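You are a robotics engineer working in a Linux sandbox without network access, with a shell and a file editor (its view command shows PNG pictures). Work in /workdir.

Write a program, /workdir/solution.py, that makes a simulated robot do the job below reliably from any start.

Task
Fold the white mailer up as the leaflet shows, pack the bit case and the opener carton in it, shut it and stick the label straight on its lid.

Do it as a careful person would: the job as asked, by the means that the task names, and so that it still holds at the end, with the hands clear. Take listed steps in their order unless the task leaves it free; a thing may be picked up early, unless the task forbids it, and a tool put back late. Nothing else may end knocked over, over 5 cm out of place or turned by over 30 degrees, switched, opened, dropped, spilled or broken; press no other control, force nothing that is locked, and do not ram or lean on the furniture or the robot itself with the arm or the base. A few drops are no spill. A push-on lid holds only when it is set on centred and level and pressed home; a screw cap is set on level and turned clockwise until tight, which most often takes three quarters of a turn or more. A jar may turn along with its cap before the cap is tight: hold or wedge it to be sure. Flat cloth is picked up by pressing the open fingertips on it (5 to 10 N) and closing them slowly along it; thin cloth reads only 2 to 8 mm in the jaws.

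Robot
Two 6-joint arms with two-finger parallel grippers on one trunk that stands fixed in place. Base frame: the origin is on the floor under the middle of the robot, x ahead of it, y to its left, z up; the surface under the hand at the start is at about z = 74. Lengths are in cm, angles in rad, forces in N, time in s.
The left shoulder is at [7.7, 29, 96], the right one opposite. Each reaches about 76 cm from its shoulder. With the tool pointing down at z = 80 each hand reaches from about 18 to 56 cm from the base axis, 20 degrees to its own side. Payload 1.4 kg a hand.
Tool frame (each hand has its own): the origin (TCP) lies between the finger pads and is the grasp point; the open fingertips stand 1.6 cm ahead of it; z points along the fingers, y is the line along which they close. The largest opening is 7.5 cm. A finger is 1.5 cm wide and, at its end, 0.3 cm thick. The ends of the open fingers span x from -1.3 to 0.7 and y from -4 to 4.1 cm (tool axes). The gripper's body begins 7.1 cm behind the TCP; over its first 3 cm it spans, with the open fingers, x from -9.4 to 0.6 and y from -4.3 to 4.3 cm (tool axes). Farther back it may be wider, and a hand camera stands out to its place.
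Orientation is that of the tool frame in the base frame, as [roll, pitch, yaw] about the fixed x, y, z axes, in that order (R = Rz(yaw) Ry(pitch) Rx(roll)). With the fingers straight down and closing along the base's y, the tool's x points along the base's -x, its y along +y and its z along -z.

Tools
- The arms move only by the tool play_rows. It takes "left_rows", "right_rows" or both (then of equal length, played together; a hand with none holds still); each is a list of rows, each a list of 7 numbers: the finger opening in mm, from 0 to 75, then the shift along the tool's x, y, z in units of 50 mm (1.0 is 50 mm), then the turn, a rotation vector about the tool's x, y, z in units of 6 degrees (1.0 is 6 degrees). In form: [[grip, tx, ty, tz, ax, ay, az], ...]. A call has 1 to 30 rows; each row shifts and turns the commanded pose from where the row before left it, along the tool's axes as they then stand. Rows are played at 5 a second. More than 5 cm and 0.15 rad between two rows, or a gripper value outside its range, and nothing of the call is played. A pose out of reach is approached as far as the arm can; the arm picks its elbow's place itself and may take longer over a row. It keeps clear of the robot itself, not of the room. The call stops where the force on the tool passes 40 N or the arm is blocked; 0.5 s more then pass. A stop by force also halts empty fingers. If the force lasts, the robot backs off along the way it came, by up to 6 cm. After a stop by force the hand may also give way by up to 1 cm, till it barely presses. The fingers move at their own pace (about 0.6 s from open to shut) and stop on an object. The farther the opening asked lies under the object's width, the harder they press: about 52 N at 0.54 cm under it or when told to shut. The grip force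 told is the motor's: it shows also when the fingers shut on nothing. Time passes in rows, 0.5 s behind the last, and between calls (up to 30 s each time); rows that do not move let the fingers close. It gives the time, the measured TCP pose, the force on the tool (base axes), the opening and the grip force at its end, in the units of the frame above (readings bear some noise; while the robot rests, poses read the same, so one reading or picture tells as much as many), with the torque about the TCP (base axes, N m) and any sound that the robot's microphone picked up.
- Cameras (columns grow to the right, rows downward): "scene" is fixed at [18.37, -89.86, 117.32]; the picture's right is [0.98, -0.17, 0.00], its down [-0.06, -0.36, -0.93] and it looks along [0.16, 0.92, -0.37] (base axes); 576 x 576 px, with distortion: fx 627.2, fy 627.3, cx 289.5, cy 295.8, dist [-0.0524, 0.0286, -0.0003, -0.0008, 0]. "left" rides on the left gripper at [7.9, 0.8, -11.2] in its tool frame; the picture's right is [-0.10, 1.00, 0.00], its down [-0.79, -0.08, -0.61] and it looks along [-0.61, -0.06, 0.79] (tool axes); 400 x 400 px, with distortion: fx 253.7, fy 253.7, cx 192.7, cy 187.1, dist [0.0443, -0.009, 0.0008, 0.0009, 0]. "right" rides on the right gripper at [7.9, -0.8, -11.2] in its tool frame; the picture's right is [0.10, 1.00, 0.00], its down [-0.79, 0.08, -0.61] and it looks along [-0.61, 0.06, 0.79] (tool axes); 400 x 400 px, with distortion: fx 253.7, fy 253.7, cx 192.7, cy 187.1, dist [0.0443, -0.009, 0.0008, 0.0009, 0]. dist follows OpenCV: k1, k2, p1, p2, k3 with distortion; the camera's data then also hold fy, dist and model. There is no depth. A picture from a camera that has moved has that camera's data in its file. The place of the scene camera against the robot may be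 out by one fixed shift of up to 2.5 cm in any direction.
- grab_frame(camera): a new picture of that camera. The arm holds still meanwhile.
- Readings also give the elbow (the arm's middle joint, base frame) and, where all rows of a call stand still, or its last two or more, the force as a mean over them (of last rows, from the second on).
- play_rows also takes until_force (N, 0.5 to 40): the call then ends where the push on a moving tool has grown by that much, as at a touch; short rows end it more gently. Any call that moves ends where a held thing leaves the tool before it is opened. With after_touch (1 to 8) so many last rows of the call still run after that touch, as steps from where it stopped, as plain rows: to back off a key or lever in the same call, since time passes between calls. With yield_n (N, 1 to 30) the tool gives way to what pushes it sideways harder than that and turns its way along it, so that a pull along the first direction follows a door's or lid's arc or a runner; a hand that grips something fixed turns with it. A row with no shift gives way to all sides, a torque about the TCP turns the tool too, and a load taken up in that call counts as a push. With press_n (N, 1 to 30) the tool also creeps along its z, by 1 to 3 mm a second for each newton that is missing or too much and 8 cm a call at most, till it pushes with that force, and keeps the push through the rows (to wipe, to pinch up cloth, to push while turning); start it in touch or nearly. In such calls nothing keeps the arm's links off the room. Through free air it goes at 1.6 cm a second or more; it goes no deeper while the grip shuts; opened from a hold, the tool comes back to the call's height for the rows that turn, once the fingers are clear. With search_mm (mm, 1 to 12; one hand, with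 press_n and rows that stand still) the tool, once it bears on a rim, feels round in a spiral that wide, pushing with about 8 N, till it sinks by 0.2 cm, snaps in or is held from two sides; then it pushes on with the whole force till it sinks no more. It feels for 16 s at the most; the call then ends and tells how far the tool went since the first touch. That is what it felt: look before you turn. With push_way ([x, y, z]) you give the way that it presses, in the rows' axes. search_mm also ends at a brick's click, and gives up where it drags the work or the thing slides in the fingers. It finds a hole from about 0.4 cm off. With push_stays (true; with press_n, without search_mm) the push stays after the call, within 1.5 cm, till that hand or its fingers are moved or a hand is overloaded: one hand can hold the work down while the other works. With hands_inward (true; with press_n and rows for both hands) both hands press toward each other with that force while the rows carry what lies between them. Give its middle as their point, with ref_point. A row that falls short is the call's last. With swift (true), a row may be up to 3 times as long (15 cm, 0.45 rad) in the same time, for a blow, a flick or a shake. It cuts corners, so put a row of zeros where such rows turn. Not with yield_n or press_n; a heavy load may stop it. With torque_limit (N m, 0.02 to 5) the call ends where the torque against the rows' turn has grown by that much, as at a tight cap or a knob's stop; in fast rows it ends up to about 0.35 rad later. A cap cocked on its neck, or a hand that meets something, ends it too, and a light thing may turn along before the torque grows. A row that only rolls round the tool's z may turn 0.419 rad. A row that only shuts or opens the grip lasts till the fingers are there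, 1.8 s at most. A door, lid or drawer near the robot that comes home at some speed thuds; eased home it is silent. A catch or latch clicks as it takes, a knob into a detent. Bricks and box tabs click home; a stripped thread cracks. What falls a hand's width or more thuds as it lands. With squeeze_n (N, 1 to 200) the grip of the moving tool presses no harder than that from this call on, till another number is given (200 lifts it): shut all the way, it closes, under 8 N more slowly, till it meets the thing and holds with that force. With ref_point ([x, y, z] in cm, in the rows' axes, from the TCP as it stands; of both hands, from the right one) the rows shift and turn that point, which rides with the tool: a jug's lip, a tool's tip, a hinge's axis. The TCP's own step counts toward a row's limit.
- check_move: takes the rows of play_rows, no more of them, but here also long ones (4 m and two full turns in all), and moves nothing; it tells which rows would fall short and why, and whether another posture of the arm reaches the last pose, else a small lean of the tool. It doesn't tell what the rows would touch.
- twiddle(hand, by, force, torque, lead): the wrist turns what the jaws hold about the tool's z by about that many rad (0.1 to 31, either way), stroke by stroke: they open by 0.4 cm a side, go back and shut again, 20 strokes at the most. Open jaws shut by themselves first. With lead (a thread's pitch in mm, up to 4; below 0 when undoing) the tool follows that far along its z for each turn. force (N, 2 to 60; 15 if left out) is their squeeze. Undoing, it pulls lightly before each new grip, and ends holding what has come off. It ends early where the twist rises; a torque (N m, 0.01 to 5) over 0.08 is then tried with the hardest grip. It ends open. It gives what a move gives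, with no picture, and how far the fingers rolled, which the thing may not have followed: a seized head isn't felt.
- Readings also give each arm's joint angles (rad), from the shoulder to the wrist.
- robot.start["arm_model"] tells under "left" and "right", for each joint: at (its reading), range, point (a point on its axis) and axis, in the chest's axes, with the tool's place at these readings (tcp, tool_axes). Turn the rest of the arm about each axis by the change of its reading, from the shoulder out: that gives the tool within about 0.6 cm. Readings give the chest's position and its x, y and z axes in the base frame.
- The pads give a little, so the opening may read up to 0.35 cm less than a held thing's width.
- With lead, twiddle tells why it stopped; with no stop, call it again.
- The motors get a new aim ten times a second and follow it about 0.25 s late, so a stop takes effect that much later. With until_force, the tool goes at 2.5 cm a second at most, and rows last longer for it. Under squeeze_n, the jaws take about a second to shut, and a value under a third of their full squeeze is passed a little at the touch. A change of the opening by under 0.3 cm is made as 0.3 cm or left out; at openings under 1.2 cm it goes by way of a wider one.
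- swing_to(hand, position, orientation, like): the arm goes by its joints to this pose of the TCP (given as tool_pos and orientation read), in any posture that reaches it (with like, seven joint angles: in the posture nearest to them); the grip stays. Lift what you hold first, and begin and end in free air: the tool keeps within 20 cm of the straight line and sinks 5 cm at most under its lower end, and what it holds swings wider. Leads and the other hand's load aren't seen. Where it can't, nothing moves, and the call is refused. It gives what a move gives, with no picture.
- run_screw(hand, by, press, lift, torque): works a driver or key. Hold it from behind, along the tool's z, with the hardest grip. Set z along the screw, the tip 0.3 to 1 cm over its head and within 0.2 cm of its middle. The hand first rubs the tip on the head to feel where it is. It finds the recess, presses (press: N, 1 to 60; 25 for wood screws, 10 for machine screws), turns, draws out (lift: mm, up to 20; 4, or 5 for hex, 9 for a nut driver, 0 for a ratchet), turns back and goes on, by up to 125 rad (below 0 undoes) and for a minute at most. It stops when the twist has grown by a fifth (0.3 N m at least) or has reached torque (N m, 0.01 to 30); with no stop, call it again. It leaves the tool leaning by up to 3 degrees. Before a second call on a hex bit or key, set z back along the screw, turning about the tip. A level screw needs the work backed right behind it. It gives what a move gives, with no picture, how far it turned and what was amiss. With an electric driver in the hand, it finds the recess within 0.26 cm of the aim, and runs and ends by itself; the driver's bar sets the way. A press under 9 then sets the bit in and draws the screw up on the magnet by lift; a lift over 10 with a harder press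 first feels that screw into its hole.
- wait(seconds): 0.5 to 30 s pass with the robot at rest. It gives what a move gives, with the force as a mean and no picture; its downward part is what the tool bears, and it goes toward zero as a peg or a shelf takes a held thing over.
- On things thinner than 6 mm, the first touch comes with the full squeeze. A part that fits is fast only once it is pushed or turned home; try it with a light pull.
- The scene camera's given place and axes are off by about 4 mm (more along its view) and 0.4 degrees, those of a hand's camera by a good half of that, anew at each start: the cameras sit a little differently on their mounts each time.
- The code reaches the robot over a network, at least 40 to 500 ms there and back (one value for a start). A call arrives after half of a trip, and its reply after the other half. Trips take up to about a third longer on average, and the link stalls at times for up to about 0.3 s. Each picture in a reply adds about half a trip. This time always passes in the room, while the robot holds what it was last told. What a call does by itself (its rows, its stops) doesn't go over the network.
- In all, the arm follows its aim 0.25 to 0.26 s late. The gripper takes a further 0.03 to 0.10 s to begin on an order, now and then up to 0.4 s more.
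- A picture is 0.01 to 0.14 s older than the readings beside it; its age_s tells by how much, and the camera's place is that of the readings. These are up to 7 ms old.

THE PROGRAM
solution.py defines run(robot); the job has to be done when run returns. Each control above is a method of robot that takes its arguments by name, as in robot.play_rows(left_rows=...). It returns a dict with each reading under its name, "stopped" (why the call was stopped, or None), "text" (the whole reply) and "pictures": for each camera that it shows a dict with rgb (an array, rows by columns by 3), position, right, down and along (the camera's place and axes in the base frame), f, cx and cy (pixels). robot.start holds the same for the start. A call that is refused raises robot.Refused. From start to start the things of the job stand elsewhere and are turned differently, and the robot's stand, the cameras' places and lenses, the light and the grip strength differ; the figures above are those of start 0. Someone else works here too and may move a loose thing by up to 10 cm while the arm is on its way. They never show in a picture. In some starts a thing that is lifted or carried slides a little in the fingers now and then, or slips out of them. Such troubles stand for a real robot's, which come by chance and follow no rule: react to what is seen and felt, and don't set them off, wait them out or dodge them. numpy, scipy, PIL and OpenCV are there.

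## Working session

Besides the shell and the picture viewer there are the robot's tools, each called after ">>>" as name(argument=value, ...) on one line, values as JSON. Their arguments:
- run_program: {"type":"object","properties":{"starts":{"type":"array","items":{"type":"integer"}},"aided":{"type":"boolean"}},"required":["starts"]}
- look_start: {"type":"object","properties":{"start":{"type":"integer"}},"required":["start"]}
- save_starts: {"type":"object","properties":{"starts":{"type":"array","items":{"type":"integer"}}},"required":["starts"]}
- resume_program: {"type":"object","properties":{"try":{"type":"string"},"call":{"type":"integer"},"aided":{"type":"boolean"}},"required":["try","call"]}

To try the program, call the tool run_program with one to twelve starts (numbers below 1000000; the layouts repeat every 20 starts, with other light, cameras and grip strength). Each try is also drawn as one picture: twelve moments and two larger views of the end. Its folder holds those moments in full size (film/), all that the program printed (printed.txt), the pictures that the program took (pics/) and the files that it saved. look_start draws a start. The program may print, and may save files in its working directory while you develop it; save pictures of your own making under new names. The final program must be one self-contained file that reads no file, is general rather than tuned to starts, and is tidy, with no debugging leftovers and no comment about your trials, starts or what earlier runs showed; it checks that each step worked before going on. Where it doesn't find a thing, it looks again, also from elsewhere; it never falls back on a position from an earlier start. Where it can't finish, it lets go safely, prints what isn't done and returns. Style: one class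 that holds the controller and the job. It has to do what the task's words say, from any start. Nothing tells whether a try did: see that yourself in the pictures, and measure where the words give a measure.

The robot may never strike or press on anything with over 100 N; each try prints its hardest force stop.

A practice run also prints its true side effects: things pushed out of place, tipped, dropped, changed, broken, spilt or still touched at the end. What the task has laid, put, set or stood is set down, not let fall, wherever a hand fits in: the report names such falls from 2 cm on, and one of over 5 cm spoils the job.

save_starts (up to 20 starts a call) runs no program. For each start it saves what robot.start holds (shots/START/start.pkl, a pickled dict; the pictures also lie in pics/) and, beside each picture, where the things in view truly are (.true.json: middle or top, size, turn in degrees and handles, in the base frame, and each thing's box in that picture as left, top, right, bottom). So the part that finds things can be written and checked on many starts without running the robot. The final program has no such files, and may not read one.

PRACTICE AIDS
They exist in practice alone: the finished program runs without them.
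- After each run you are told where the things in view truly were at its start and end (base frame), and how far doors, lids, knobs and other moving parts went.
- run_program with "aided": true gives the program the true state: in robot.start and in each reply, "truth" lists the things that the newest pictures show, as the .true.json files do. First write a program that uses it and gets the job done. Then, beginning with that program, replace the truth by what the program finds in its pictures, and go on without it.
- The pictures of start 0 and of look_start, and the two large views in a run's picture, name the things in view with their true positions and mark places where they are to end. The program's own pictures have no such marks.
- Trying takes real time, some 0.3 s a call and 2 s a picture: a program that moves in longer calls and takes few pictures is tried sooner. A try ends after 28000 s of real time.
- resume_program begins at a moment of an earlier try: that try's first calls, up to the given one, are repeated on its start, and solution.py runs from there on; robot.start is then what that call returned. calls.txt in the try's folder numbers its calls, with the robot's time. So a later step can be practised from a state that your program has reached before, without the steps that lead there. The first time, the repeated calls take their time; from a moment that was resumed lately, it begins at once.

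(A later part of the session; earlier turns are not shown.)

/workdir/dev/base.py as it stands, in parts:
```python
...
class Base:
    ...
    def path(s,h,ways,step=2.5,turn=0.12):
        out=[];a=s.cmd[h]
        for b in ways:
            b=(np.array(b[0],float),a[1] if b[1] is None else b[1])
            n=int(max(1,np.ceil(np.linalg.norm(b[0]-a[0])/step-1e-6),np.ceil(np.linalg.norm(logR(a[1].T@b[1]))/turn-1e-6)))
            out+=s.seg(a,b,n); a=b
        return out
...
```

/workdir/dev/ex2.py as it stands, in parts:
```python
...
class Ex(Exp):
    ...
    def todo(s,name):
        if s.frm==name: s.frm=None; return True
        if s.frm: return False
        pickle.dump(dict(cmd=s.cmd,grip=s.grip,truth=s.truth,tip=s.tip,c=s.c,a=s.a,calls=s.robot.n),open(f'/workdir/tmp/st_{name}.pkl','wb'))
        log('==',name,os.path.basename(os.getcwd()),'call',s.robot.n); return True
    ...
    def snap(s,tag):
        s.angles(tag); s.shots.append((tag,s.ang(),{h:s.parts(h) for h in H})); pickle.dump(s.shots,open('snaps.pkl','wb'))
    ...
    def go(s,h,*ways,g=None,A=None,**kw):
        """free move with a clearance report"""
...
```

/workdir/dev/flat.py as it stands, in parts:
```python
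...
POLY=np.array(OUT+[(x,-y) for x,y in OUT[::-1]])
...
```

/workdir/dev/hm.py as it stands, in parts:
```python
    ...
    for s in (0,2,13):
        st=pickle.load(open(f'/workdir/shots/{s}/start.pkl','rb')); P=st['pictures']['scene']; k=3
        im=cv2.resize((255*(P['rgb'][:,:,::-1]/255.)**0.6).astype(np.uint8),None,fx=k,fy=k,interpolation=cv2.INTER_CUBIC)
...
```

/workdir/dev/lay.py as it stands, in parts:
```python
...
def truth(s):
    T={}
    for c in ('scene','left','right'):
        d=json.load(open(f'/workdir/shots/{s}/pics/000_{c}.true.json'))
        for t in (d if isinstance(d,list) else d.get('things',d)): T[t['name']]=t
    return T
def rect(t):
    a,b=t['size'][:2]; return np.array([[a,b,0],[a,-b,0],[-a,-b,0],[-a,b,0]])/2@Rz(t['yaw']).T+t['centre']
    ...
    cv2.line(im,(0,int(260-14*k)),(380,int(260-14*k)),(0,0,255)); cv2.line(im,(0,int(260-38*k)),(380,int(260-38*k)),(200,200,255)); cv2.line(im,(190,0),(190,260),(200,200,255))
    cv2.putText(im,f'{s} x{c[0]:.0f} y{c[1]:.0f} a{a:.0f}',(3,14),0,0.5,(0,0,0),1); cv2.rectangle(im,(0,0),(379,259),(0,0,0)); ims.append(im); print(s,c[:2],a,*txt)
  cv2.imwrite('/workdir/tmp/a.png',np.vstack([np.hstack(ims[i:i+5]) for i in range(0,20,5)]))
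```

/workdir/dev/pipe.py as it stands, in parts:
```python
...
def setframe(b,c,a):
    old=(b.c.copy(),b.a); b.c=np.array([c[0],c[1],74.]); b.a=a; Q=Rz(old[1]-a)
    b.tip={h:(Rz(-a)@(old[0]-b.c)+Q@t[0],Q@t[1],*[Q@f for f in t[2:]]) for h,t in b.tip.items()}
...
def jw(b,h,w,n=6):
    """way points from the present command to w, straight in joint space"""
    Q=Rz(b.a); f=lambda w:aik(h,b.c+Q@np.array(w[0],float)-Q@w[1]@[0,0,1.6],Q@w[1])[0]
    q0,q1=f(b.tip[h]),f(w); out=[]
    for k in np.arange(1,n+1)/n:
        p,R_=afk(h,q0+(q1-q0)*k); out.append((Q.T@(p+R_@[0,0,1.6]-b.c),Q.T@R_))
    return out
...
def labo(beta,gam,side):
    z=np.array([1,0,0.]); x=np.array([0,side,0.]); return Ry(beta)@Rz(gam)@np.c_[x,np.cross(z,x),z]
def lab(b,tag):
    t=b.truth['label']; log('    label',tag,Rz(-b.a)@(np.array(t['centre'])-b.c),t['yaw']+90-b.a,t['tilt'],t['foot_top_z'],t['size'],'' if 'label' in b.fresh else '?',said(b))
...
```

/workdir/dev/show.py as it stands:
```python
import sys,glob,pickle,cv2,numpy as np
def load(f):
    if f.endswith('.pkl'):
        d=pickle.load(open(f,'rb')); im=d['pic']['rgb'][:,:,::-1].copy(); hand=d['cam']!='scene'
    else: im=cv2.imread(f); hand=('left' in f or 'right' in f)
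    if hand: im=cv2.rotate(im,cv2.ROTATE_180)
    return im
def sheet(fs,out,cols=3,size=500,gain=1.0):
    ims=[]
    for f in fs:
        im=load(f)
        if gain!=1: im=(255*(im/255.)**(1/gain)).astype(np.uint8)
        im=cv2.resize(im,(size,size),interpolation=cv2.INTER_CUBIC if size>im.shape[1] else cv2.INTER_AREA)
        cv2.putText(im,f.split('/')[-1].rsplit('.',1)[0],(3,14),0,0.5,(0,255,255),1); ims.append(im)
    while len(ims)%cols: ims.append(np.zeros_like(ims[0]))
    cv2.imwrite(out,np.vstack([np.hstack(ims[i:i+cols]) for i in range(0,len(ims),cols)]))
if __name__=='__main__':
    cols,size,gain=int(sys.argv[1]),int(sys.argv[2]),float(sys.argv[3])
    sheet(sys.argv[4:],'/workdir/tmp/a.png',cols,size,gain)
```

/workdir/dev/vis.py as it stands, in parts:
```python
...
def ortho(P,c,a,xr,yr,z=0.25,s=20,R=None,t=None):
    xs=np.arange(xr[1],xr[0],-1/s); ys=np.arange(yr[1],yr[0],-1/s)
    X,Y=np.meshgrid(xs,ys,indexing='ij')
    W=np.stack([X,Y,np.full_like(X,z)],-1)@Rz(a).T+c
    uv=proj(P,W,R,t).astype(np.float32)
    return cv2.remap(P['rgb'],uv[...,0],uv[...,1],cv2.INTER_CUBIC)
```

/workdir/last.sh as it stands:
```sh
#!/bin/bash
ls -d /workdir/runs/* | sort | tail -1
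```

View /workdir/tmp/a.png

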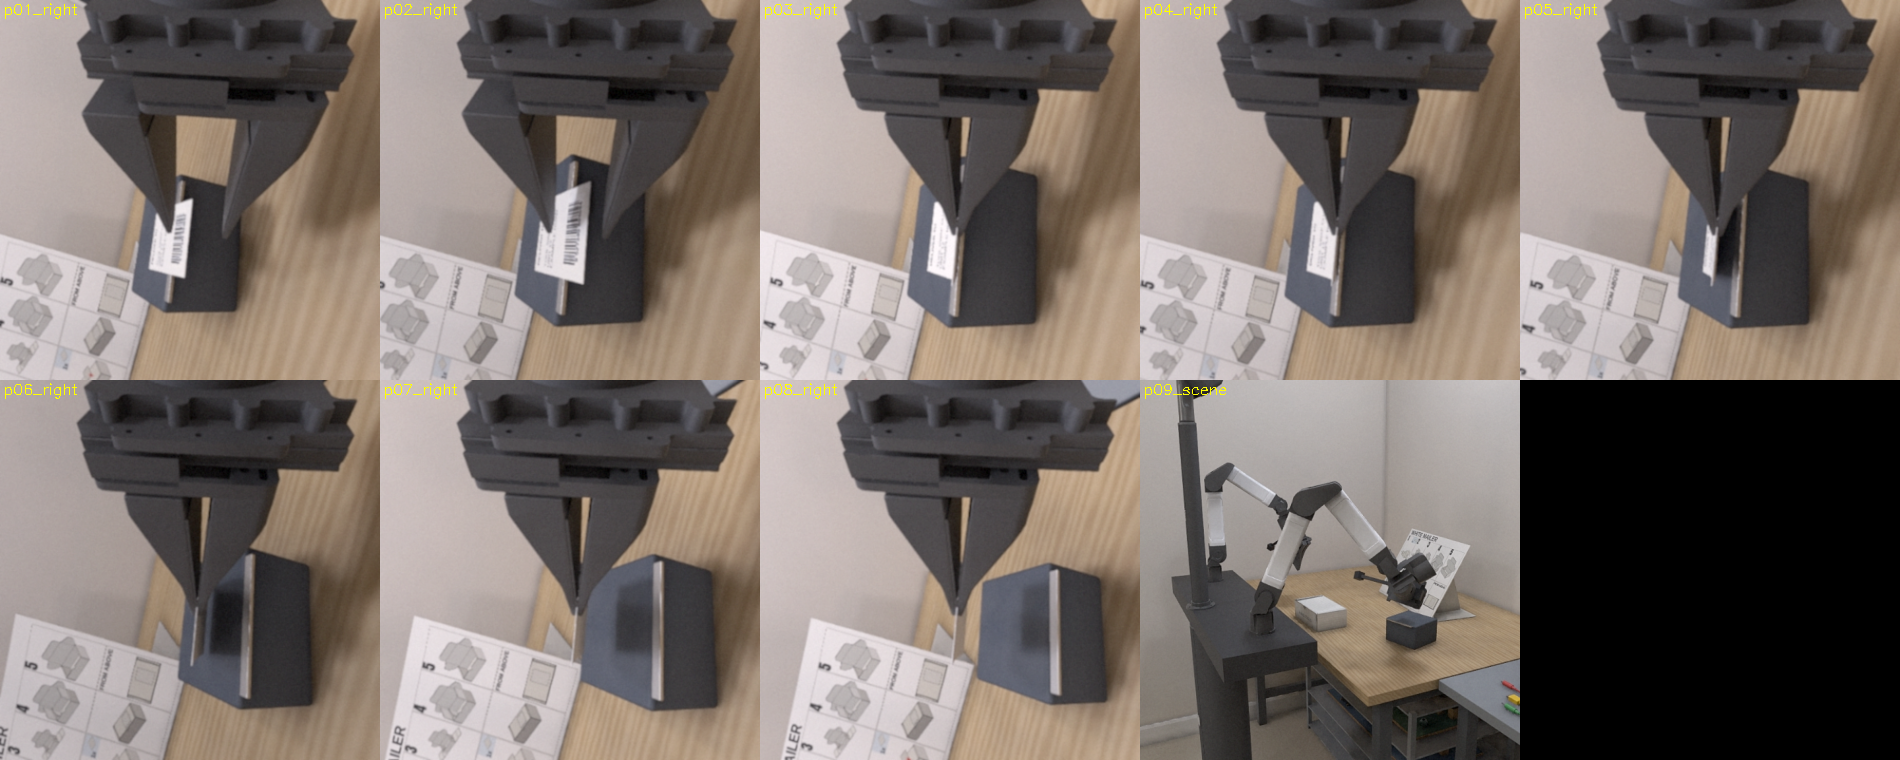

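```bash
cd /workdir; cat >> dev/pipe.py <<'E'
def stepStick(b,beta=33,gam=25,side=1,grip=1.5):
    m=b.truth['white mailer']; setframe(b,m['centre'],m['yaw']+90); o=labo(beta,gam,side); Lf=8-grip; z0=6.45; Y=-1.75
    P=lambda h:(np.array([4-np.sqrt(Lf**2-min(h,4.0)**2),Y,z0+h]),o)
    b.mv(R,*jw(b,R,P(8)),free=True); lab(b,'over'); b.pic('left')
    for h in (4.2,3.4,2.4,1.4,0.7):
        b.mv(R,P(h),step=0.5); lab(b,str(h))
    b.pic('left'); b.pic('right')
    q=ori(-90,40,0); Q=lambda x,y=Y,z=0,F=0:([x,y,z0+0.4+z],q,[0,0,-F])
    b.go(L,Q(3,8,5),Q(2.8,z=2),g=0); b.mv(L,Q(2.8),Q(2.8,F=6),step=0.6); lab(b,'held'); b.snap('held'); b.pic('left')
    b.todo('held')
    b.mv(R,P(1.2),g=12); lab(b,'open'); b.pic('left')
    for d in (1,2,4):
        b.mv(R,(P(1.2)[0]+[-d,0,0.2*d],o),step=0.5); lab(b,'out')
    b.pic('left'); b.mv(R,*jw(b,R,([-3,-25,16],ori(30,30,0))),free=True)
    b.mv(L,Q(2.8,F=4),Q(-3.3,F=4),step=0.8); lab(b,'wiped'); b.mv(L,Q(-3.3),Q(-3,z=3),Q(0,10,8),free=True); b.pic('left'); lab(b,'end'); b.snap('end')
E
cat > solution.py <<'E'
import sys; sys.path.insert(0,'/workdir/dev')
from pipe import *
def run(robot):
    b=Ex(robot,11,'peeled'); b.quiet=[k+n for k in 'LR' for n in ('fear','bear','outer','inner','top')]
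    b.todo('peeled'); stepStick(b)
E
```

```text
(no output)
```

>>> resume_program(try="095_start11", call=228, aided=true)

```text
start 11: the program crashed; ended at 529 s after 16 calls; force stops 0; side effects: swap label is still touched; picture: runs/096_start11/film.png
truly, at the start (base frame, cm): white mailer middle [37.8, 2.7, 74.1], turned -87.0 degrees; bit case middle [37.4, 34.9, 74.9], turned -164.0 degrees; white mailer inside top [38.2, 2.7, 74.3], turned -87.0 degrees; opener carton middle [54.1, 35.6, 74.9], turned -175.0 degrees; label middle [50.2, -30.5, 81.5], turned -74.0 degrees; white mailer left inner wall middle [36.9, 22.1, 74.1], turned to 0.0 degrees (shut 90.0, open 0.0); white mailer left wall top middle [37.0, 18.6, 74.1], turned to 0.0 degrees (shut 90.0, open 0.0); white mailer left outer wall middle [37.2, 15.1, 74.1], turned to -0.0 degrees (shut 90.0, open 0.0); white mailer left front ear middle [28.8, 13.6, 74.1], turned to -0.0 degrees (shut 90.0, open 0.0); white mailer left back ear middle [45.6, 14.4, 74.1], turned to 0.0 degrees (shut 90.0, open 0.0); white mailer left lid wing middle [54.2, 14.0, 74.1], turned to 0.0 degrees (shut 90.0, open 0.0); white mailer front wall middle [29.3, 2.3, 74.1], turned to 0.0 degrees (shut 90.0, open 0.0); white mailer back wall middle [46.3, 3.1, 74.1], turned to -0.0 degrees (shut 90.0, open 0.0); label feeder middle [54.3, -29.3, 77.7], turned -74.0 degrees; white mailer right inner wall middle [38.7, -16.7, 74.1], turned to 0.0 degrees (shut 90.0, open 0.0); white mailer lid middle [54.7, 3.5, 74.1], turned to -0.0 degrees (shut 90.0, open 0.0)
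truly, at the end (base frame, cm): white mailer middle [36.2, 0.1, 74.1], turned -88.0 degrees; label middle [36.4, -1.5, 80.6], turned -90.0 degrees; white mailer lid middle [36.5, 0.1, 80.2], turned to 93.5 degrees (shut 90.0, open 0.0); white mailer back wall middle [41.7, 0.2, 77.3], turned to 89.0 degrees (shut 90.0, open 0.0); white mailer front wall middle [30.6, 0.0, 77.3], turned to 86.2 degrees (shut 90.0, open 0.0); white mailer tuck flap middle [31.2, 0.0, 77.2], turned to 85.7 degrees (shut 90.0, open 0.0); white mailer right wall top middle [36.5, -8.9, 80.5], turned to 81.5 degrees (shut 90.0, open 0.0); white mailer right inner wall middle [36.5, -8.5, 77.5], turned to 97.7 degrees (shut 90.0, open 0.0); white mailer left lid wing middle [36.4, 8.0, 77.9], turned to 97.8 degrees (shut 90.0, open 0.0); white mailer left wall top middle [36.0, 9.1, 80.5], turned to 80.3 degrees (shut 90.0, open 0.0); white mailer right outer wall middle [36.5, -9.2, 77.3], turned to 89.6 degrees (shut 90.0, open 0.0); white mailer left inner wall middle [36.0, 8.7, 77.5], turned to 99.0 degrees (shut 90.0, open 0.0); label feeder middle [54.3, -29.3, 77.7], turned -74.0 degrees; white mailer leaflet middle [81.3, 0.9, 87.3], turned -96.0 degrees
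truly, parts that move: white mailer left inner wall turns from 90 (shut) to 0 (open) degrees: 0 at the start, 0 to 99 on the way, 99 at the end; white mailer left wall top turns from 90 (shut) to 0 (open) degrees: 0 at the start, 0 to 80.3 on the way, 80.3 at the end; white mailer left outer wall turns from 90 (shut) to 0 (open) degrees: -0 at the start, -0 to 89.6 on the way, 89.6 at the end; white mailer left front ear turns from 90 (shut) to 0 (open) degrees: -0 at the start, -0 to 89.5 on the way, 89.5 at the end; white mailer left back ear turns from 90 (shut) to 0 (open) degrees: 0 at the start, 0 to 0 on the way, 0 at the end; white mailer left lid wing turns from 90 (shut) to 0 (open) degrees: 0 at the start, 0 to 97.8 on the way, 97.8 at the end; white mailer front wall turns from 90 (shut) to 0 (open) degrees: 0 at the start, 0 to 86.2 on the way, 86.2 at the end; white mailer back wall turns from 90 (shut) to 0 (open) degrees: -0 at the start, -0 to 89 on the way, 89 at the end
Traceback (most recent call last):
  File "solution.py", line 5, in run
    b.todo('peeled'); stepStick(b)
                      ~~~~~~~~~^^^
  File "/workdir/dev/pipe.py", line 543, in stepStick
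    b.mv(R,(P(1.2)[0]+[-d,0,0.2*d],o),step=0.5); lab(b,'out')
    ~~~~^^^^^^^^^^^^^^^^^^^^^^^^^^^^^^^^^^^^^^^
  File "/workdir/dev/exp.py", line 53, in mv
    if not ok and not s.lenient: raise Halt()
                                 ^^^^^^^^^^^^
exp.Halt
```

```bash
cd /workdir; cat $(./last.sh)/log.txt | cut -c1-200; python3 dev/show.py 4 450 1.3 $(./last.sh)/p*.pkl
```

```text
[510.6] right tip [-1.2 -1.6 14.4] err [-0.1  0.1 -0.1] [-0.  0.  0.] F [ 2.  1. -0.] 0.02
    label over [ 0.9 -1.4 12.8] -1.0 39 [84.3, 89.3] [5.8, 8.0, 0.0]  []
[513.2] right tip [-1.1 -1.8 10.7] err [ 0.1 -0.   0. ] [ 0.  0. -0.] F [ 1. -0.  2.] 0.02
    label 4.2 [ 1.1 -1.6  9.1] -1.0 39 [80.7, 85.6] [5.8, 8.0, 0.0]  []
[514.4] right tip [-1.4 -1.8  9.8] err [ 0.1 -0.  -0. ] [-0.  0.  0.] F [ 0. -0.  3.] 0.02
    label 3.4 [ 1.  -1.7  8.6] -1.0 31 [80.6, 84.7] [5.8, 8.0, 0.0]  []
[515.7] right tip [-2.  -1.7  8.9] err [0.1 0.1 0. ] [-0.  0.  0.] F [ 1. -1.  3.] 0.02
    label 2.4 [ 0.7 -1.6  8.2] -1.0 22 [80.5, 83.8] [5.8, 8.0, 0.0]  []
[517.0] right tip [-2.3 -1.7  7.8] err [ 0.1  0.  -0.1] [-0.  0.  0.] F [ 0. -1.  3.] 0.02
    label 1.4 [ 0.5 -1.6  7.6] -1.0 11 [80.5, 82.7] [5.8, 8.0, 0.0]  []
!!! reach right 0.01823774823374169 [ 47.8  31.3 161.8 -73.6 106.1 116.9]
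[518.1] right tip [-2.4 -1.8  7.4] err [ 0.1 -0.   0.2] [ 0. -0.  0.] F [1. 1. 2.] 0.02
    label 0.7 [ 0.4 -1.7  7.4] -1.0 2 [80.5, 82.2] [5.8, 8.0, 0.0]  []
[521.9] left tip [ 2.7 -1.5  8.8] err [-0.1  0.3 -0.1] [-0.  0.  0.] F [-4.  3.  1.] 0.0
[523.8] left tip [ 2.8 -1.5  6.6] err [-0.   0.2 -0.3] [ 0. -0.  0.] F [ 2. -0.  7.] 0.0
    label held [ 0.4 -1.7  7.3] -1.0 5 [80.4, 82.2] [5.8, 8.0, 0.0]  []
    held front=86 back=89 lid=94 tuck=86 Lwing=98 Rwing=92? | box [-0.  -0.1  0.1] 0 0
== held 096_start11 call 240
!!! reach right 0.019738041012598906 [ 47.7  29.3 161.8 -71.6 106.  116.8]
[525.6] right tip [-2.1 -1.8  7.8] err [ 0.3 -0.1  0.2] [ 1. -1. -0.] F [ 1.  1. -3.] 1.22
    label open [ 0.3 -1.7  7.3] -1.0 7 [80.4, 82.1] [5.8, 8.0, 0.0]  []
!!! reach right 0.0014651873353086486 [ 49.6  28.2 163.4 -71.8 107.6 117.9]
[527.2] right tip [-3.3 -1.8  7.8] err [ 0.1 -0.  -0. ] [ 0. -0.  0.] F [ 1.  1. -3.] 1.22
    label out [ 0.2 -1.7  7. ] -1.0 8 [80.4, 81.5] [5.8, 8.0, 0.0]  []
!!! reach right -0.018301196999007896 [ 51.6  27.  164.9 -71.7 109.3 119. ]
[528.6] right cmd [30.4 -2.2 83.9] err [ 0.7 -0.1 -0.2] rot [-0.  -0.2  0.4] F [1.3, 0.6, -0.5] open 1.22 ['right hand out of reach: row 3 (row 3: joint 6 at its end (1 is at the shoulder); short by 0
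[528.6] right tip [-3.7 -1.9  7.9] err [0. 0. 0.] [0. 0. 0.] F [ 1.  1. -0.] 1.22
```

View /workdir/tmp/a.png

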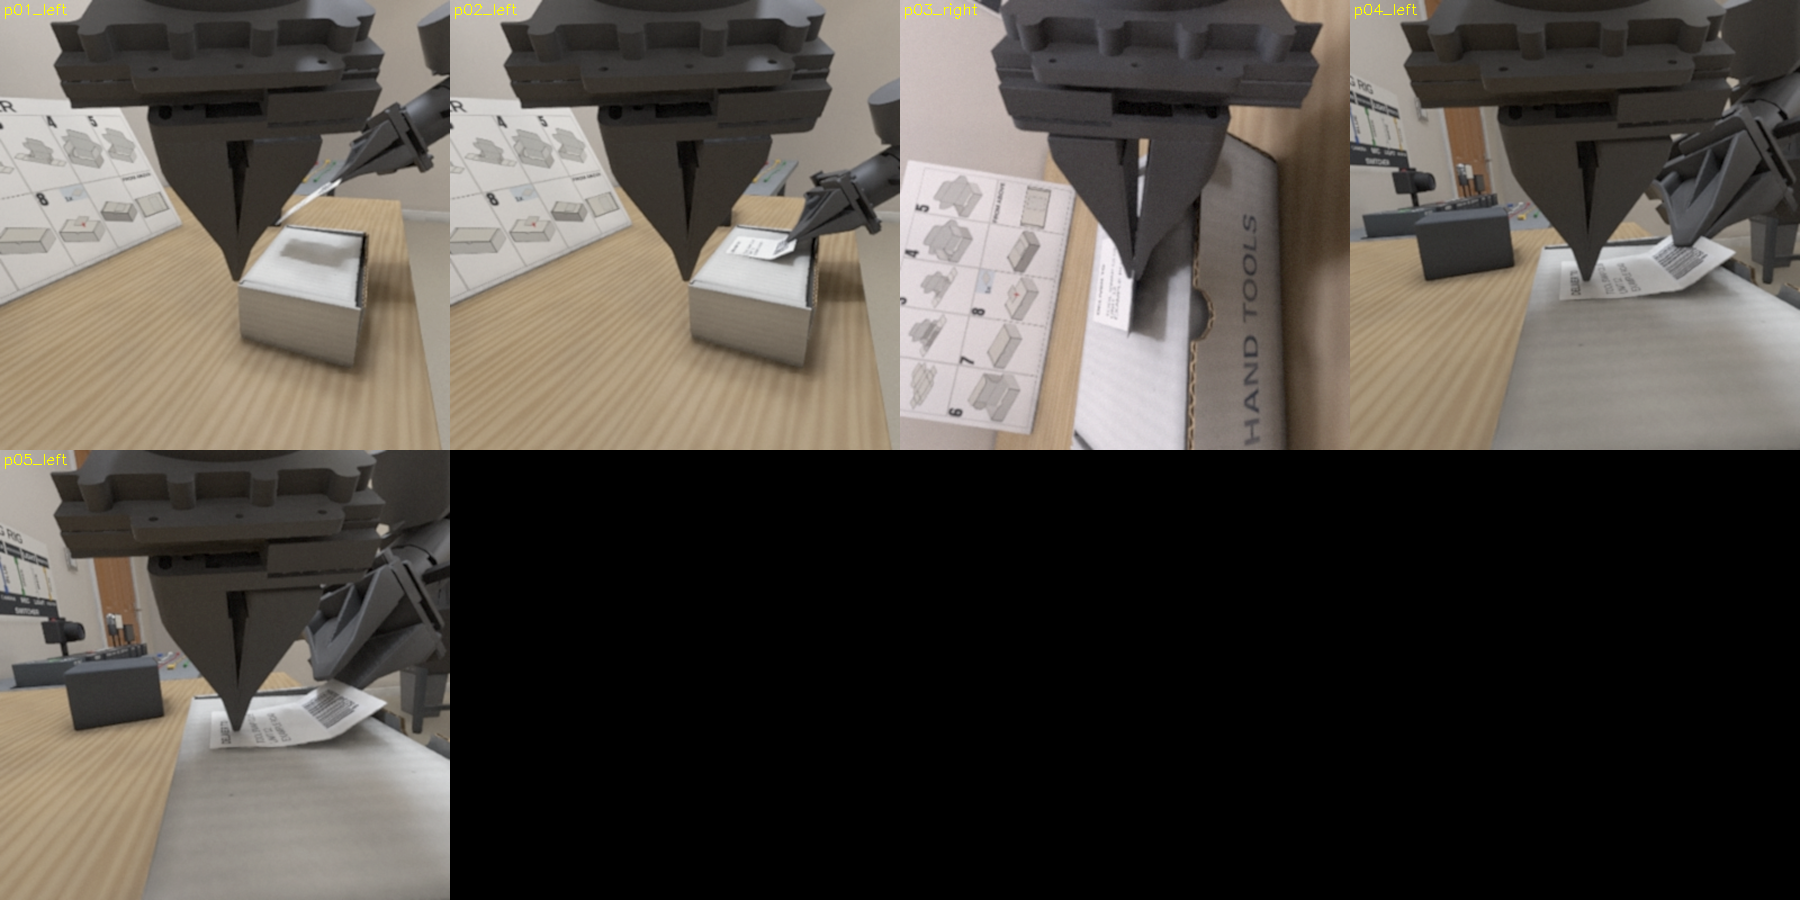

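```bash
cd /workdir; cat dev/flat.py dev/cal3.py dev/cal4.py dev/cal5.py dev/cal6.py; cat runs/004_start11/solution.py; python3 -c "
import pickle,numpy as np
np.set_printoptions(suppress=True,precision=2,linewidth=200)
M=pickle.load(open('tmp/models.pkl','rb'))
for k,x in M.items(): print(k,'dq',np.degrees(x[:6]),'cam',x[6:9],np.degrees(x[9:12]),'sag',np.degrees(x[12:18]),'box',x[18:21],np.degrees(x[21:24]))
"
```

```text
import numpy as np,cv2
from vis import *
from scipy.optimize import least_squares
from scipy.ndimage import map_coordinates
TH=0.26
OUT=[(-11.6,0),(-11.6,9.0),(-11.45,9.05),(-11.35,11.3),(-9.95,13.75),(-6.1,13.75),(-5.75,13.4),(-5.55,13.4),(-5.55,15.5),(-5.2,15.6),(-4.85,22.25),
(4.85,22.25),(5.2,15.6),(5.55,15.5),(5.55,13.4),(5.75,13.4),(6.1,13.75),(9.95,13.75),(11.4,11.4),(11.55,9.0),(12.05,9.0),(12.35,9.9),(13.1,11.0),(14.4,12.2),(16.5,13.5),(19.6,13.5),(21.55,8.25),(22.2,8.25),(22.2,7.75),(25.6,7.75),(26.7,7.45),(27.55,6.6),(27.85,5.5),(27.85,0)]
POLY=np.array(OUT+[(x,-y) for x,y in OUT[::-1]])
def samples(poly,step=0.5,minl=1.0):
    P=[];N=[];I=[]
    for i,(a,b) in enumerate(zip(poly[:-1],poly[1:])):
        L=np.linalg.norm(b-a)
        if L<minl: continue
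        t=(b-a)/L;n=np.array([-t[1],t[0]]);k=max(1,int((L-0.3)/step))
        for u in (np.arange(k)+.5)/k:
            p=a+t*(0.15+(L-0.3)*u)
            if p[0]<-11 and abs(p[1])<1.4: continue
            P.append(p);N.append(n);I.append(i)
    return np.array(P),np.array(N),np.array(I)
def classes(rgb):
    f=cv2.GaussianBlur(rgb.astype(np.float32),(0,0),0.8)+2
    ch=np.log(f[...,2]/f[...,0]); v=f.mean(2)
    lit=v>45
    w=np.percentile(ch[lit],12)
    wood=(ch<w+0.22)&lit
    w=np.median(ch[wood]); vw=np.median(v[wood])
    wood=(np.abs(ch-w)<0.2)&(v>0.4*vw)
    card=(ch>w+0.3)&(v>0.85*vw)
    return ch,v,wood,card,w,vw
def coarse(P,c,a,span=7,turn=10):
    ch,v,wood,card,w,vw=classes(P['rgb'])
    Q=dict(P,rgb=card.astype(np.float32)-wood)
    s=3
    o=ortho(Q,c,a,(-16-span,32+span),(-27-span,27+span),s=s)
    best=None
    for d in np.arange(-turn,turn+.1,2):
        T=np.zeros((48*s,54*s),np.uint8); p=POLY@Rz(d)[:2,:2].T
        cv2.fillPoly(T,[np.round(np.c_[27-p[:,1],32-p[:,0]]*s*8).astype(np.int32)],1,shift=3)
        T=T.astype(np.float32)*2-cv2.dilate(T,np.ones((4*s+1,4*s+1),np.uint8))
        m=cv2.matchTemplate(o,T,cv2.TM_CCORR); i,j=np.unravel_index(m.argmax(),m.shape)
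        if best is None or m[i,j]>best[0]: best=(m[i,j],span-i/s,span-j/s,d)
    return c+Rz(a)@[best[1],best[2],0],a+best[3]
def edges(P,cl,W,Wn,R,t,rg):
    ch,v,wood,card,w,vw=cl
    img=P['rgb'][...,1].astype(np.float32)*0.5+P['rgb'][...,2]*0.5
    Wt=np.cross(Wn,[0,0,1.])
    uv=proj(P,W,R,t); tt=proj(P,W+0.05*Wt,R,t)-uv; tt/=np.linalg.norm(tt,axis=1)[:,None]; n=tt[:,::-1]*[1,-1]; n*=np.sign(((proj(P,W+0.05*Wn,R,t)-uv)*n).sum(1))[:,None]
    d=np.arange(-rg-4,rg+4.01,0.25); S=uv[:,None]+d[None,:,None]*n[:,None]
    g=lambda im,o=0: map_coordinates(im.astype(np.float32),[S[...,1]+o*tt[:,1:],S[...,0]+o*tt[:,:1]],order=1,cval=np.nan)
    val=(g(img,-1)+g(img)+g(img,1))/3
    gr=val[:,12:-20]-val[:,20:-12]
    good=(g(card)[:,:-32]>0.5)&(g(ch)[:,32:]<w+0.3)&(g(v)[:,32:]>0.3*vw)
    gr=np.nan_to_num(np.where(good,gr,0))
    k=gr.argmax(1); ok=(gr.max(1)>12)&(k>0)&(k<gr.shape[1]-1)&(((W-t)@R)[:,2]>3)&np.isfinite(val).all(1)
    k=np.clip(k,1,gr.shape[1]-2); r=np.arange(len(k))
    den=gr[r,k-1]-2*gr[r,k]+gr[r,k+1]
    off=d[16:-16][k]+0.25*np.clip(0.5*(gr[r,k-1]-gr[r,k+1])/np.minimum(den,-1e-3),-.5,.5)
    return uv+off[:,None]*n,n,ok
def fit(P,c,a,ranges=(12,8,4,3,2,2),poly=POLY):
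    pts,nrm,I=samples(poly)
    c1,a1=coarse(P,c,a)
    R=Rz(a-a1)@camR(P); t=c+Rz(a-a1)@(np.array(P['position'])-c1)
    cl=classes(P['rgb'])
    W=np.c_[pts,np.full(len(pts),TH)]@Rz(a).T+c; Wn=np.c_[nrm,np.zeros(len(pts))]@Rz(a).T
    for rg in ranges:
        e,n,ok=edges(P,cl,W,Wn,R,t,rg)
        def res(x): return ((proj(P,W[ok],rv(x[3:])@R,t+x[:3])-e[ok])*n[ok]).sum(1)
        s=least_squares(lambda x:np.r_[res(x),x[:3]*0.1,x[3:]*2],np.zeros(6),loss='cauchy',f_scale=max(0.4,rg/4))
        R=rv(s.x[3:])@R;t=t+s.x[:3]
    return dict(R=R,t=t,ok=ok,r=res(np.zeros(6)),e=e,n=n,pts=pts,nrm=nrm,I=I)
import sys; sys.path.insert(0,'/workdir/dev')
from flat import *
from base import pose,IDX
import pickle,glob,collections
np.set_printoptions(suppress=True,precision=2,linewidth=220)
D=pickle.load(open('/workdir/tmp/cal.pkl','rb'))
D=[o for o in D if o['ok'].sum()>=50 and np.median(np.abs(o['r']))<0.35]
def grav(h,q):
    p,R,P,A=afk(h,q,True)
    ms=[(1.4,(P[1]+P[2])/2,1),(1.0,(P[2]+P[3])/2,2),(0.45,(P[3]+P[4])/2,3),(0.4,P[4]+R@[0,0,2],4),(0.6,P[4]+R@[0.5,0,9],5)]
    return np.array([sum(np.cross(c-P[j],[0,0,-9.81*m])@A[j] for m,c,k in ms if k>=j)/100 for j in range(6)])
for o in D:
    h=o['h']; p,R=pose(o['r0'],h); o['q']=aik(h,p,R)[0]; o['mR']=R.T@camR(o['P']); o['mt']=R.T@(np.array(o['P']['position'])-p); o['g']=grav(h,o['q'])
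    _,_,P,A=afk(h,o['q'],True); J=np.vstack([np.cross(A,p-P).T/100,A.T]); o['fr']=J.T@np.r_[o['r0'][h+'_contact_force'],o['r0'][h+'_torque']]
    o['W']=np.c_[o['pts'],np.full(len(o['pts']),TH)][o['ok']]@Rz(o['a']).T+o['c']
    # true tool pose by the picture alone, and implied joint errors
    Rt=o['R']@o['mR'].T; pt=o['t']-Rt@o['mt']; o['pt']=pt;o['Rt']=Rt; o['dq']=aik(h,pt,Rt)[0]-o['q']; o['dp']=pt-p
if __name__=='__main__':
  for s in (0,3,11):
    for h in ('left','right'):
        S=[o for o in D if o['s']==s and o['h']==h]
        print(s,h,len(S),'dp mean',np.mean([o['dp'] for o in S],0),'sd',np.std([o['dp'] for o in S],0),'dq',np.degrees(np.mean([o['dq'] for o in S],0)),'sd',np.degrees(np.std([o['dq'] for o in S],0)))
        for name,mask in (('off',[1,0,0,0]),('off+grav',[1,1,0,0]),('+back',[1,1,1,0]),('+fr',[1,1,1,1])):
            def model(x,o):
                q=o['q']+x[:6]+mask[1]*x[12:18]*o['g']+mask[2]*x[18:24]*np.tanh(o['g']/0.03)+mask[3]*x[24:30]*np.tanh(o['fr']/[.3,.3,.3,.03,.03,.03])
                p,R=afk(h,q); return p,R
            def res(x):
                r=[]
                for o in S:
                    p,R=model(x,o); Rc=R@rv(x[9:12])@o['mR']; t=p+R@(o['mt']+x[6:9])
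                    r.append(((proj(o['P'],o['W'],Rc,t)-o['e'][o['ok']])*o['n'][o['ok']]).sum(1))
                return np.r_[np.concatenate(r),x[:6]*20,x[6:9]*10,x[9:12]*500,x[12:]*20]
            sol=least_squares(res,np.zeros(30),loss='soft_l1'); x=sol.x
            E=[]
            for o in S:
                p,R=model(x,o); Rt=o['R']@(rv(x[9:12])@o['mR']).T; pt=o['t']-Rt@(o['mt']+x[6:9]); E.append(np.r_[pt-p,np.degrees(logR(Rt@R.T))])
            print('   ',name,'px',np.median(np.abs(sol.fun[:-30])).round(2),'sd',np.std(E,0),'off',np.degrees(x[:6]),'mount',x[6:9],np.degrees(x[9:12]))
            if mask[1]: print('          grav',np.degrees(x[12:18]),'back',np.degrees(x[18:24]),'fr',np.degrees(x[24:30]))
import sys; sys.path.insert(0,'/workdir/dev')
from cal3 import *
# direction of the last motion of each joint, from the path between successive pictures
for o in D:
    k=int(o['f'].split('/p')[-1][:2]); fs=glob.glob(o['f'].rsplit('/',1)[0]+f'/p{k-1:02d}*.pkl'); prev=pickle.load(open(fs[0],'rb'))['cmd'][o['h']]
    b=o['cmd'][o['h']]; w=logR(prev[1].T@b[1]); at=lambda u: aik(o['h'],prev[0]+(b[0]-prev[0])*u,prev[1]@rv(w*u))[0]
    o['dir']=np.tanh((at(1)-at(0.8))/0.01)
for s in (0,3,11):
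  for h in ('left','right'):
    S=[o for o in D if o['s']==s and o['h']==h]
    def run(feat,n,reg=10):
        def model(x,o): return afk(h,o['q']+x[:6]+feat(x[12:],o))
        def res(x):
            r=[]
            for o in S:
                p,R=model(x,o); Rc=R@rv(x[9:12])@o['mR']; t=p+R@(o['mt']+x[6:9])
                r.append(((proj(o['P'],o['W'],Rc,t)-o['e'][o['ok']])*o['n'][o['ok']]).sum(1)[::2])
            return np.r_[np.concatenate(r),x[:6]*10,x[6:9]*10,x[9:12]*500,x[12:]*reg]
        sol=least_squares(res,np.zeros(12+n),loss='soft_l1'); x=sol.x
        E=[]
        for o in S:
            p,R=model(x,o); Rt=o['R']@(rv(x[9:12])@o['mR']).T; pt=o['t']-Rt@(o['mt']+x[6:9]); E.append(np.r_[pt-p,np.degrees(logR(Rt@R.T))])
        print('  px',np.median(np.abs(sol.fun[:-12-n])).round(2),'sd',np.std(E,0),'off',np.degrees(x[:6]),'mount',x[6:9],np.degrees(x[9:12]),'\n        ',np.degrees(x[12:]))
    print(s,h)
    q0=np.mean([o['q'] for o in S],0)
    run(lambda x,o:x[:6]*o['dir']+x[6:]*o['g'],12)
    run(lambda x,o:x[:6]*(o['q']-q0)+x[6:]*o['g'],12)
    run(lambda x,o:x[:6]*(o['q']-q0)+x[6:12]*o['g']+x[12:]*o['dir'],18)
import sys; sys.path.insert(0,'/workdir/dev')
from cal3 import *
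for s in (0,3,11):
  for h in ('left','right'):
    S=[o for o in D if o['s']==s and o['h']==h]
    def run(name,model,n,reg=10,show=False):
        def res(x):
            r=[]
            for o in S:
                p,R=model(x,o); Rc=R@rv(x[9:12])@o['mR']; t=p+R@(o['mt']+x[6:9])
                r.append(((proj(o['P'],o['W'],Rc,t)-o['e'][o['ok']])*o['n'][o['ok']]).sum(1)[::2])
            return np.r_[np.concatenate(r),x[:6]*10,x[6:9]*10,x[9:12]*500,x[12:]*reg]
        sol=least_squares(res,np.zeros(12+n),loss='soft_l1'); x=sol.x
        E=[]
        for o in S:
            p,R=model(x,o); Rt=o['R']@(rv(x[9:12])@o['mR']).T; pt=o['t']-Rt@(o['mt']+x[6:9]); E.append(np.r_[pt-p,np.degrees(logR(Rt@R.T))])
            if show: print(E[-1],p,np.degrees(o['q']).round(0),o['ok'].sum())
        print('  ',name,'px',np.median(np.abs(sol.fun[:-12-n])).round(2),'sd',np.std(E,0),'off',np.degrees(x[:6]),'mount',x[6:9],np.degrees(x[9:12]),'\n        ',np.degrees(x[12:]))
    print(s,h)
    def m1(x,o):
        p,R=afk(h,o['q']+x[:6]+x[12:18]*o['g']); c=np.array([35,0,74.]); Q=rv(x[21:24])
        return Q@(p-c)+c+x[18:21]*57.3,Q@R
    run('base',m1,12,show=(s,h)==(3,'right'))
    def m2(x,o):
        p,R=afk(h,o['q']+x[:6]+x[12:18]*o['g']); return p+R@x[18:21]*57.3,R@rv(x[21:24])
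    run('tool',m2,12)
import sys; sys.path.insert(0,'/workdir/dev')
from cal3 import *
M={}
for s in (0,3,11):
  for h in ('left','right'):
    S=[o for o in D if o['s']==s and o['h']==h]
    def model(x,o):
        p,R=afk(h,o['q']+x[:6]+x[12:18]*o['g']); c=np.array([35,0,74.]); Q=rv(x[21:24])
        return Q@(p-c)+c+x[18:21],Q@R
    def res(x):
        r=[]
        for o in S:
            p,R=model(x,o); Rc=R@rv(x[9:12])@o['mR']; t=p+R@(o['mt']+x[6:9])
            r.append(((proj(o['P'],o['W'],Rc,t)-o['e'][o['ok']])*o['n'][o['ok']]).sum(1)[::2])
        return np.r_[np.concatenate(r),x[:6]*100,x[6:9]*25,x[9:12]*1000,x[12:18]*300,x[18:21]*3,x[21:]*300]
    x=least_squares(res,np.zeros(24),loss='soft_l1',f_scale=5).x; M[s,h]=x; print(s,h,np.degrees(x[:6]),x[6:9],x[18:21])
pickle.dump(M,open('/workdir/tmp/models.pkl','wb'))
import sys; sys.path.insert(0,'/workdir/dev')
from base import *
def run(robot):
    b=Base(robot)
    for h in H: b.cmd[h]=(b.cmd[h][0],ori(0))
    c,a=b.frame(); B=lambda x,y,z: c+Rz(a)@np.array([x,y,z])
    rng=np.random.default_rng(1)
    park=lambda h:([26,SG[h]*42,95],ori(0))
    b.play({h:b.path(h,[park(h)]) for h in H})
    b.pic('scene')
    for h in H:
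        n=0
        while n<26:
            p=B(rng.uniform(-6,20),rng.uniform(-16,16),rng.uniform(7,22)); R=ori(a+rng.uniform(-100,100),rng.uniform(-25,30),rng.uniform(-35,35))
            if p[0]<27: continue
            cam=p+R@[7.9,0,-11.2]; look=R@[-0.3,0,0.95]; hit=cam+look*(74-cam[2])/look[2]; hb=Rz(-a)@(hit-c)
            if abs(hb[1])>8 or not -3<hb[0]<14 or cam[0]<18 or cam[2]<86: continue
            path=b.path(h,[(p,R)])
            if min(aik(h,*w)[1] for w in path)<0.06 or min((w[0]+w[1]@[7.9,0,-11.2])[0] for w in path)<16: continue
            b.play({h:path}); b.pic(h); n+=1
        b.go(h,B(8,SG[h]*8,16),ori(a))
        b.go(h,*park(h))
(0, 'left') dq [0.3  0.04 1.15 0.92 1.79 1.17] cam [-0.08  0.08  0.06] [-0.04 -0.1  -0.05] sag [ 0.    0.06 -0.01  0.44  0.53  0.01] box [ 1.11 -0.33  0.46] [ 0.14 -1.41 -0.14]
(0, 'right') dq [-0.16 -0.47  0.    3.51 -0.04 -2.22] cam [ 0.25 -0.16 -0.37] [-0.42 -0.19  0.03] sag [-0.    0.07  0.08  0.63  1.42 -0.06] box [ 1.64  0.28 -0.18] [-0.12 -0.8   0.14]
(3, 'left') dq [ 0.53 -0.18  0.21 -0.93  1.87 -1.26] cam [-0.26 -0.    0.12] [-0.12 -0.34  0.01] sag [-0.    0.04  0.03  0.03 -0.32 -0.  ] box [ 0.07 -0.3  -0.29] [ 0.54 -0.86 -0.02]
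(3, 'right') dq [ 0.1  -0.28  0.08  4.24  1.92 -1.28] cam [ 0.35 -0.19  0.02] [-0.01 -0.15  0.05] sag [-0.    0.08 -0.05  0.71  0.58  0.01] box [ 1.94  0.64 -0.36] [ 0.01 -1.14  0.13]
(11, 'left') dq [ 0.1  -0.78  0.86 -1.51  0.96 -1.08] cam [-0.44  0.05  0.16] [-0.04 -0.2  -0.01] sag [-0.    0.04  0.06  0.1   0.04  0.05] box [-0.02 -0.46 -0.22] [ 0.46 -0.65  0.07]
(11, 'right') dq [-0.2  -0.36  0.25  1.26 -1.23 -1.85] cam [-0.19  0.14  0.11] [ 0.11 -0.1  -0.06] sag [-0.    0.07  0.07  0.28  0.54  0.03] box [ 1.08  0.09 -0.1 ] [-0.2  -1.03  0.12]
```

```bash
cd /workdir; for d in runs/004_* runs/075* runs/081* runs/082* runs/086* runs/087* runs/09[3-6]*; do echo $d $(stat -c '%y' $d/solution.py | cut -c12-19) $(stat -c '%y' $d/calls.txt | cut -c12-19) $(stat -c '%y' $d/film.png | cut -c12-19) $(ls -tr $d | head -1) $(stat -c '%y' $d/$(ls -tr $d | head -1) | cut -c12-19) $(wc -l < $d/calls.txt) $(tail -1 $d/calls.txt | cut -c1-60); done; cat runs/018_start11/solution.py; nproc; df -h /workdir | tail -1; du -sh runs
```

```text
runs/004_start0 09:43:19 00:00:00 00:00:00 film.png 00:00:00 110 110 190.9 s play_rows
runs/004_start11 09:43:19 00:00:00 00:00:00 film.png 00:00:00 110 110 188.6 s play_rows
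runs/004_start3 09:43:19 00:00:00 00:00:00 film.png 00:00:00 110 110 194.7 s play_rows
runs/075_start11 17:53:36 00:00:00 00:00:00 film.png 00:00:00 36 36 82.3 s play_rows
runs/081_start11 18:44:50 00:00:00 00:00:00 film.png 00:00:00 101 101 224.4 s play_rows
runs/082_start11 18:47:00 00:00:00 00:00:00 film.png 00:00:00 138 138 305.7 s grab_frame
runs/086_start11 19:25:41 00:00:00 00:00:00 film.png 00:00:00 188 188 431.5 s grab_frame
runs/087_start11 19:33:03 00:00:00 00:00:00 film.png 00:00:00 189 189 435.9 s play_rows
runs/093_start11 19:49:40 00:00:00 00:00:00 film.png 00:00:00 209 209 481.2 s grab_frame
runs/094_start11 19:51:31 00:00:00 00:00:00 film.png 00:00:00 220 220 505.9 s grab_frame
runs/095_start11 20:01:23 00:00:00 00:00:00 film.png 00:00:00 228 228 506.3 s grab_frame
runs/096_start11 20:02:47 00:00:00 00:00:00 film.png 00:00:00 244 244 528.6 s play_rows
import sys; sys.path.insert(0,'/workdir/dev')
from ex2 import *
def run(robot):
    b=Ex(robot,11); L,R=H
    if b.todo('wing'):
        b.mv(L,[14,18,10],ori(12,25,-7),g=45,free=True)
        b.hold(R,15.5,2,ori(20,26,34),d=1.4,via=[([14,0,8],ori(20,26,34))])
        b.lift(L,(17.5,13.5),(0,1),ori(14,25,-8),5.35,1.6,50,g=45)
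        b.pic(L)
    if b.todo('lid'):
        o=ori(0,12,-50)
        b.mv(L,([18.5,18,6],None),([18.5,15.5,3],o),([18.5,15,1.2],o),g=0,free=True)
        b.d(R,[-2,0,4]); b.hold(R,-3,-6,ori(90,30,15),d=1.3,via=[([-3,-6,6],ori(90,30,15))])
        b.mv(L,([18.5,15,0.7],o),([18.5,12.5,0.7],o),([18.5,10,1.5],o),([18.3,7.5,2.5],o),step=1); b.snap('under'); b.pic(L)
        def at(a,r=13):
            a=np.radians(a); return np.array([5.4+r*np.cos(a)+0.6,7.5,r*np.sin(a)])
        a0=15
        for a in (30,50,70,90,105,115):
            b.mv(L,*[(at(x),o) for x in np.linspace(a0,a,4)],step=2); b.snap(f'at {a}')
            b.mv(L,*[(at(x),None) for x in np.linspace(a,max(10,a-42),4)],step=2); b.angles('   rel'); a0=max(10,a-42)
        b.pic(L); b.pic(R)
    b.todo('end')
    b.pic('scene')
2
/dev/vda        252G  2.1G   80G   3% /
645M	runs
```

```bash
cd /workdir; cat > tmp/t.py <<'E'
import sys; sys.path.insert(0,'/workdir/dev')
from lay import *
ims=[]
for s in range(20):
    T=truth(s); m=T['white mailer']; c=np.array([*m['centre'][:2],74]); a=(m['yaw']+180)%180-90
    S=pickle.load(open(f'shots/{s}/start.pkl','rb'))['pictures']; k=3.2
    im=ortho(S['scene'],np.array([0,0,74.]),0,(5,90),(-62,62),z=0,s=k)[...,::-1].copy()
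    px=lambda P:np.c_[(62-P[:,1])*k,(90-P[:,0])*k].astype(np.int32)
    cv2.polylines(im,[px(np.c_[POLY,np.zeros(len(POLY))]@Rz(a).T+c)],True,(255,0,0))
    for n,col in (('bit case',(0,255,0)),('opener carton',(0,0,255))):
        if n in T: cv2.polylines(im,[px(rect(T[n]))],True,col)
    l=T['label']; f=dict(size=[12,11.8],yaw=l['yaw'],centre=np.array(l['centre'])+Rz(l['yaw'])@[0,4.3,0]); cv2.polylines(im,[px(rect(f))],True,(0,255,255))
    for q in ((36,-1),(38,15)): cv2.polylines(im,[px(rect(dict(size=[10.8,18.6],yaw=0,centre=[*q,0])))],True,(255,0,255))
    cv2.putText(im,f'{s} x{c[0]:.0f} y{c[1]:.0f} a{a:.0f}',(3,14),0,0.5,(0,255,255),1); ims.append(im)
cv2.imwrite('tmp/a.png',np.vstack([np.hstack(ims[i:i+5]) for i in range(0,20,5)]))
E
python3 tmp/t.py
```

```text
(no output)
```

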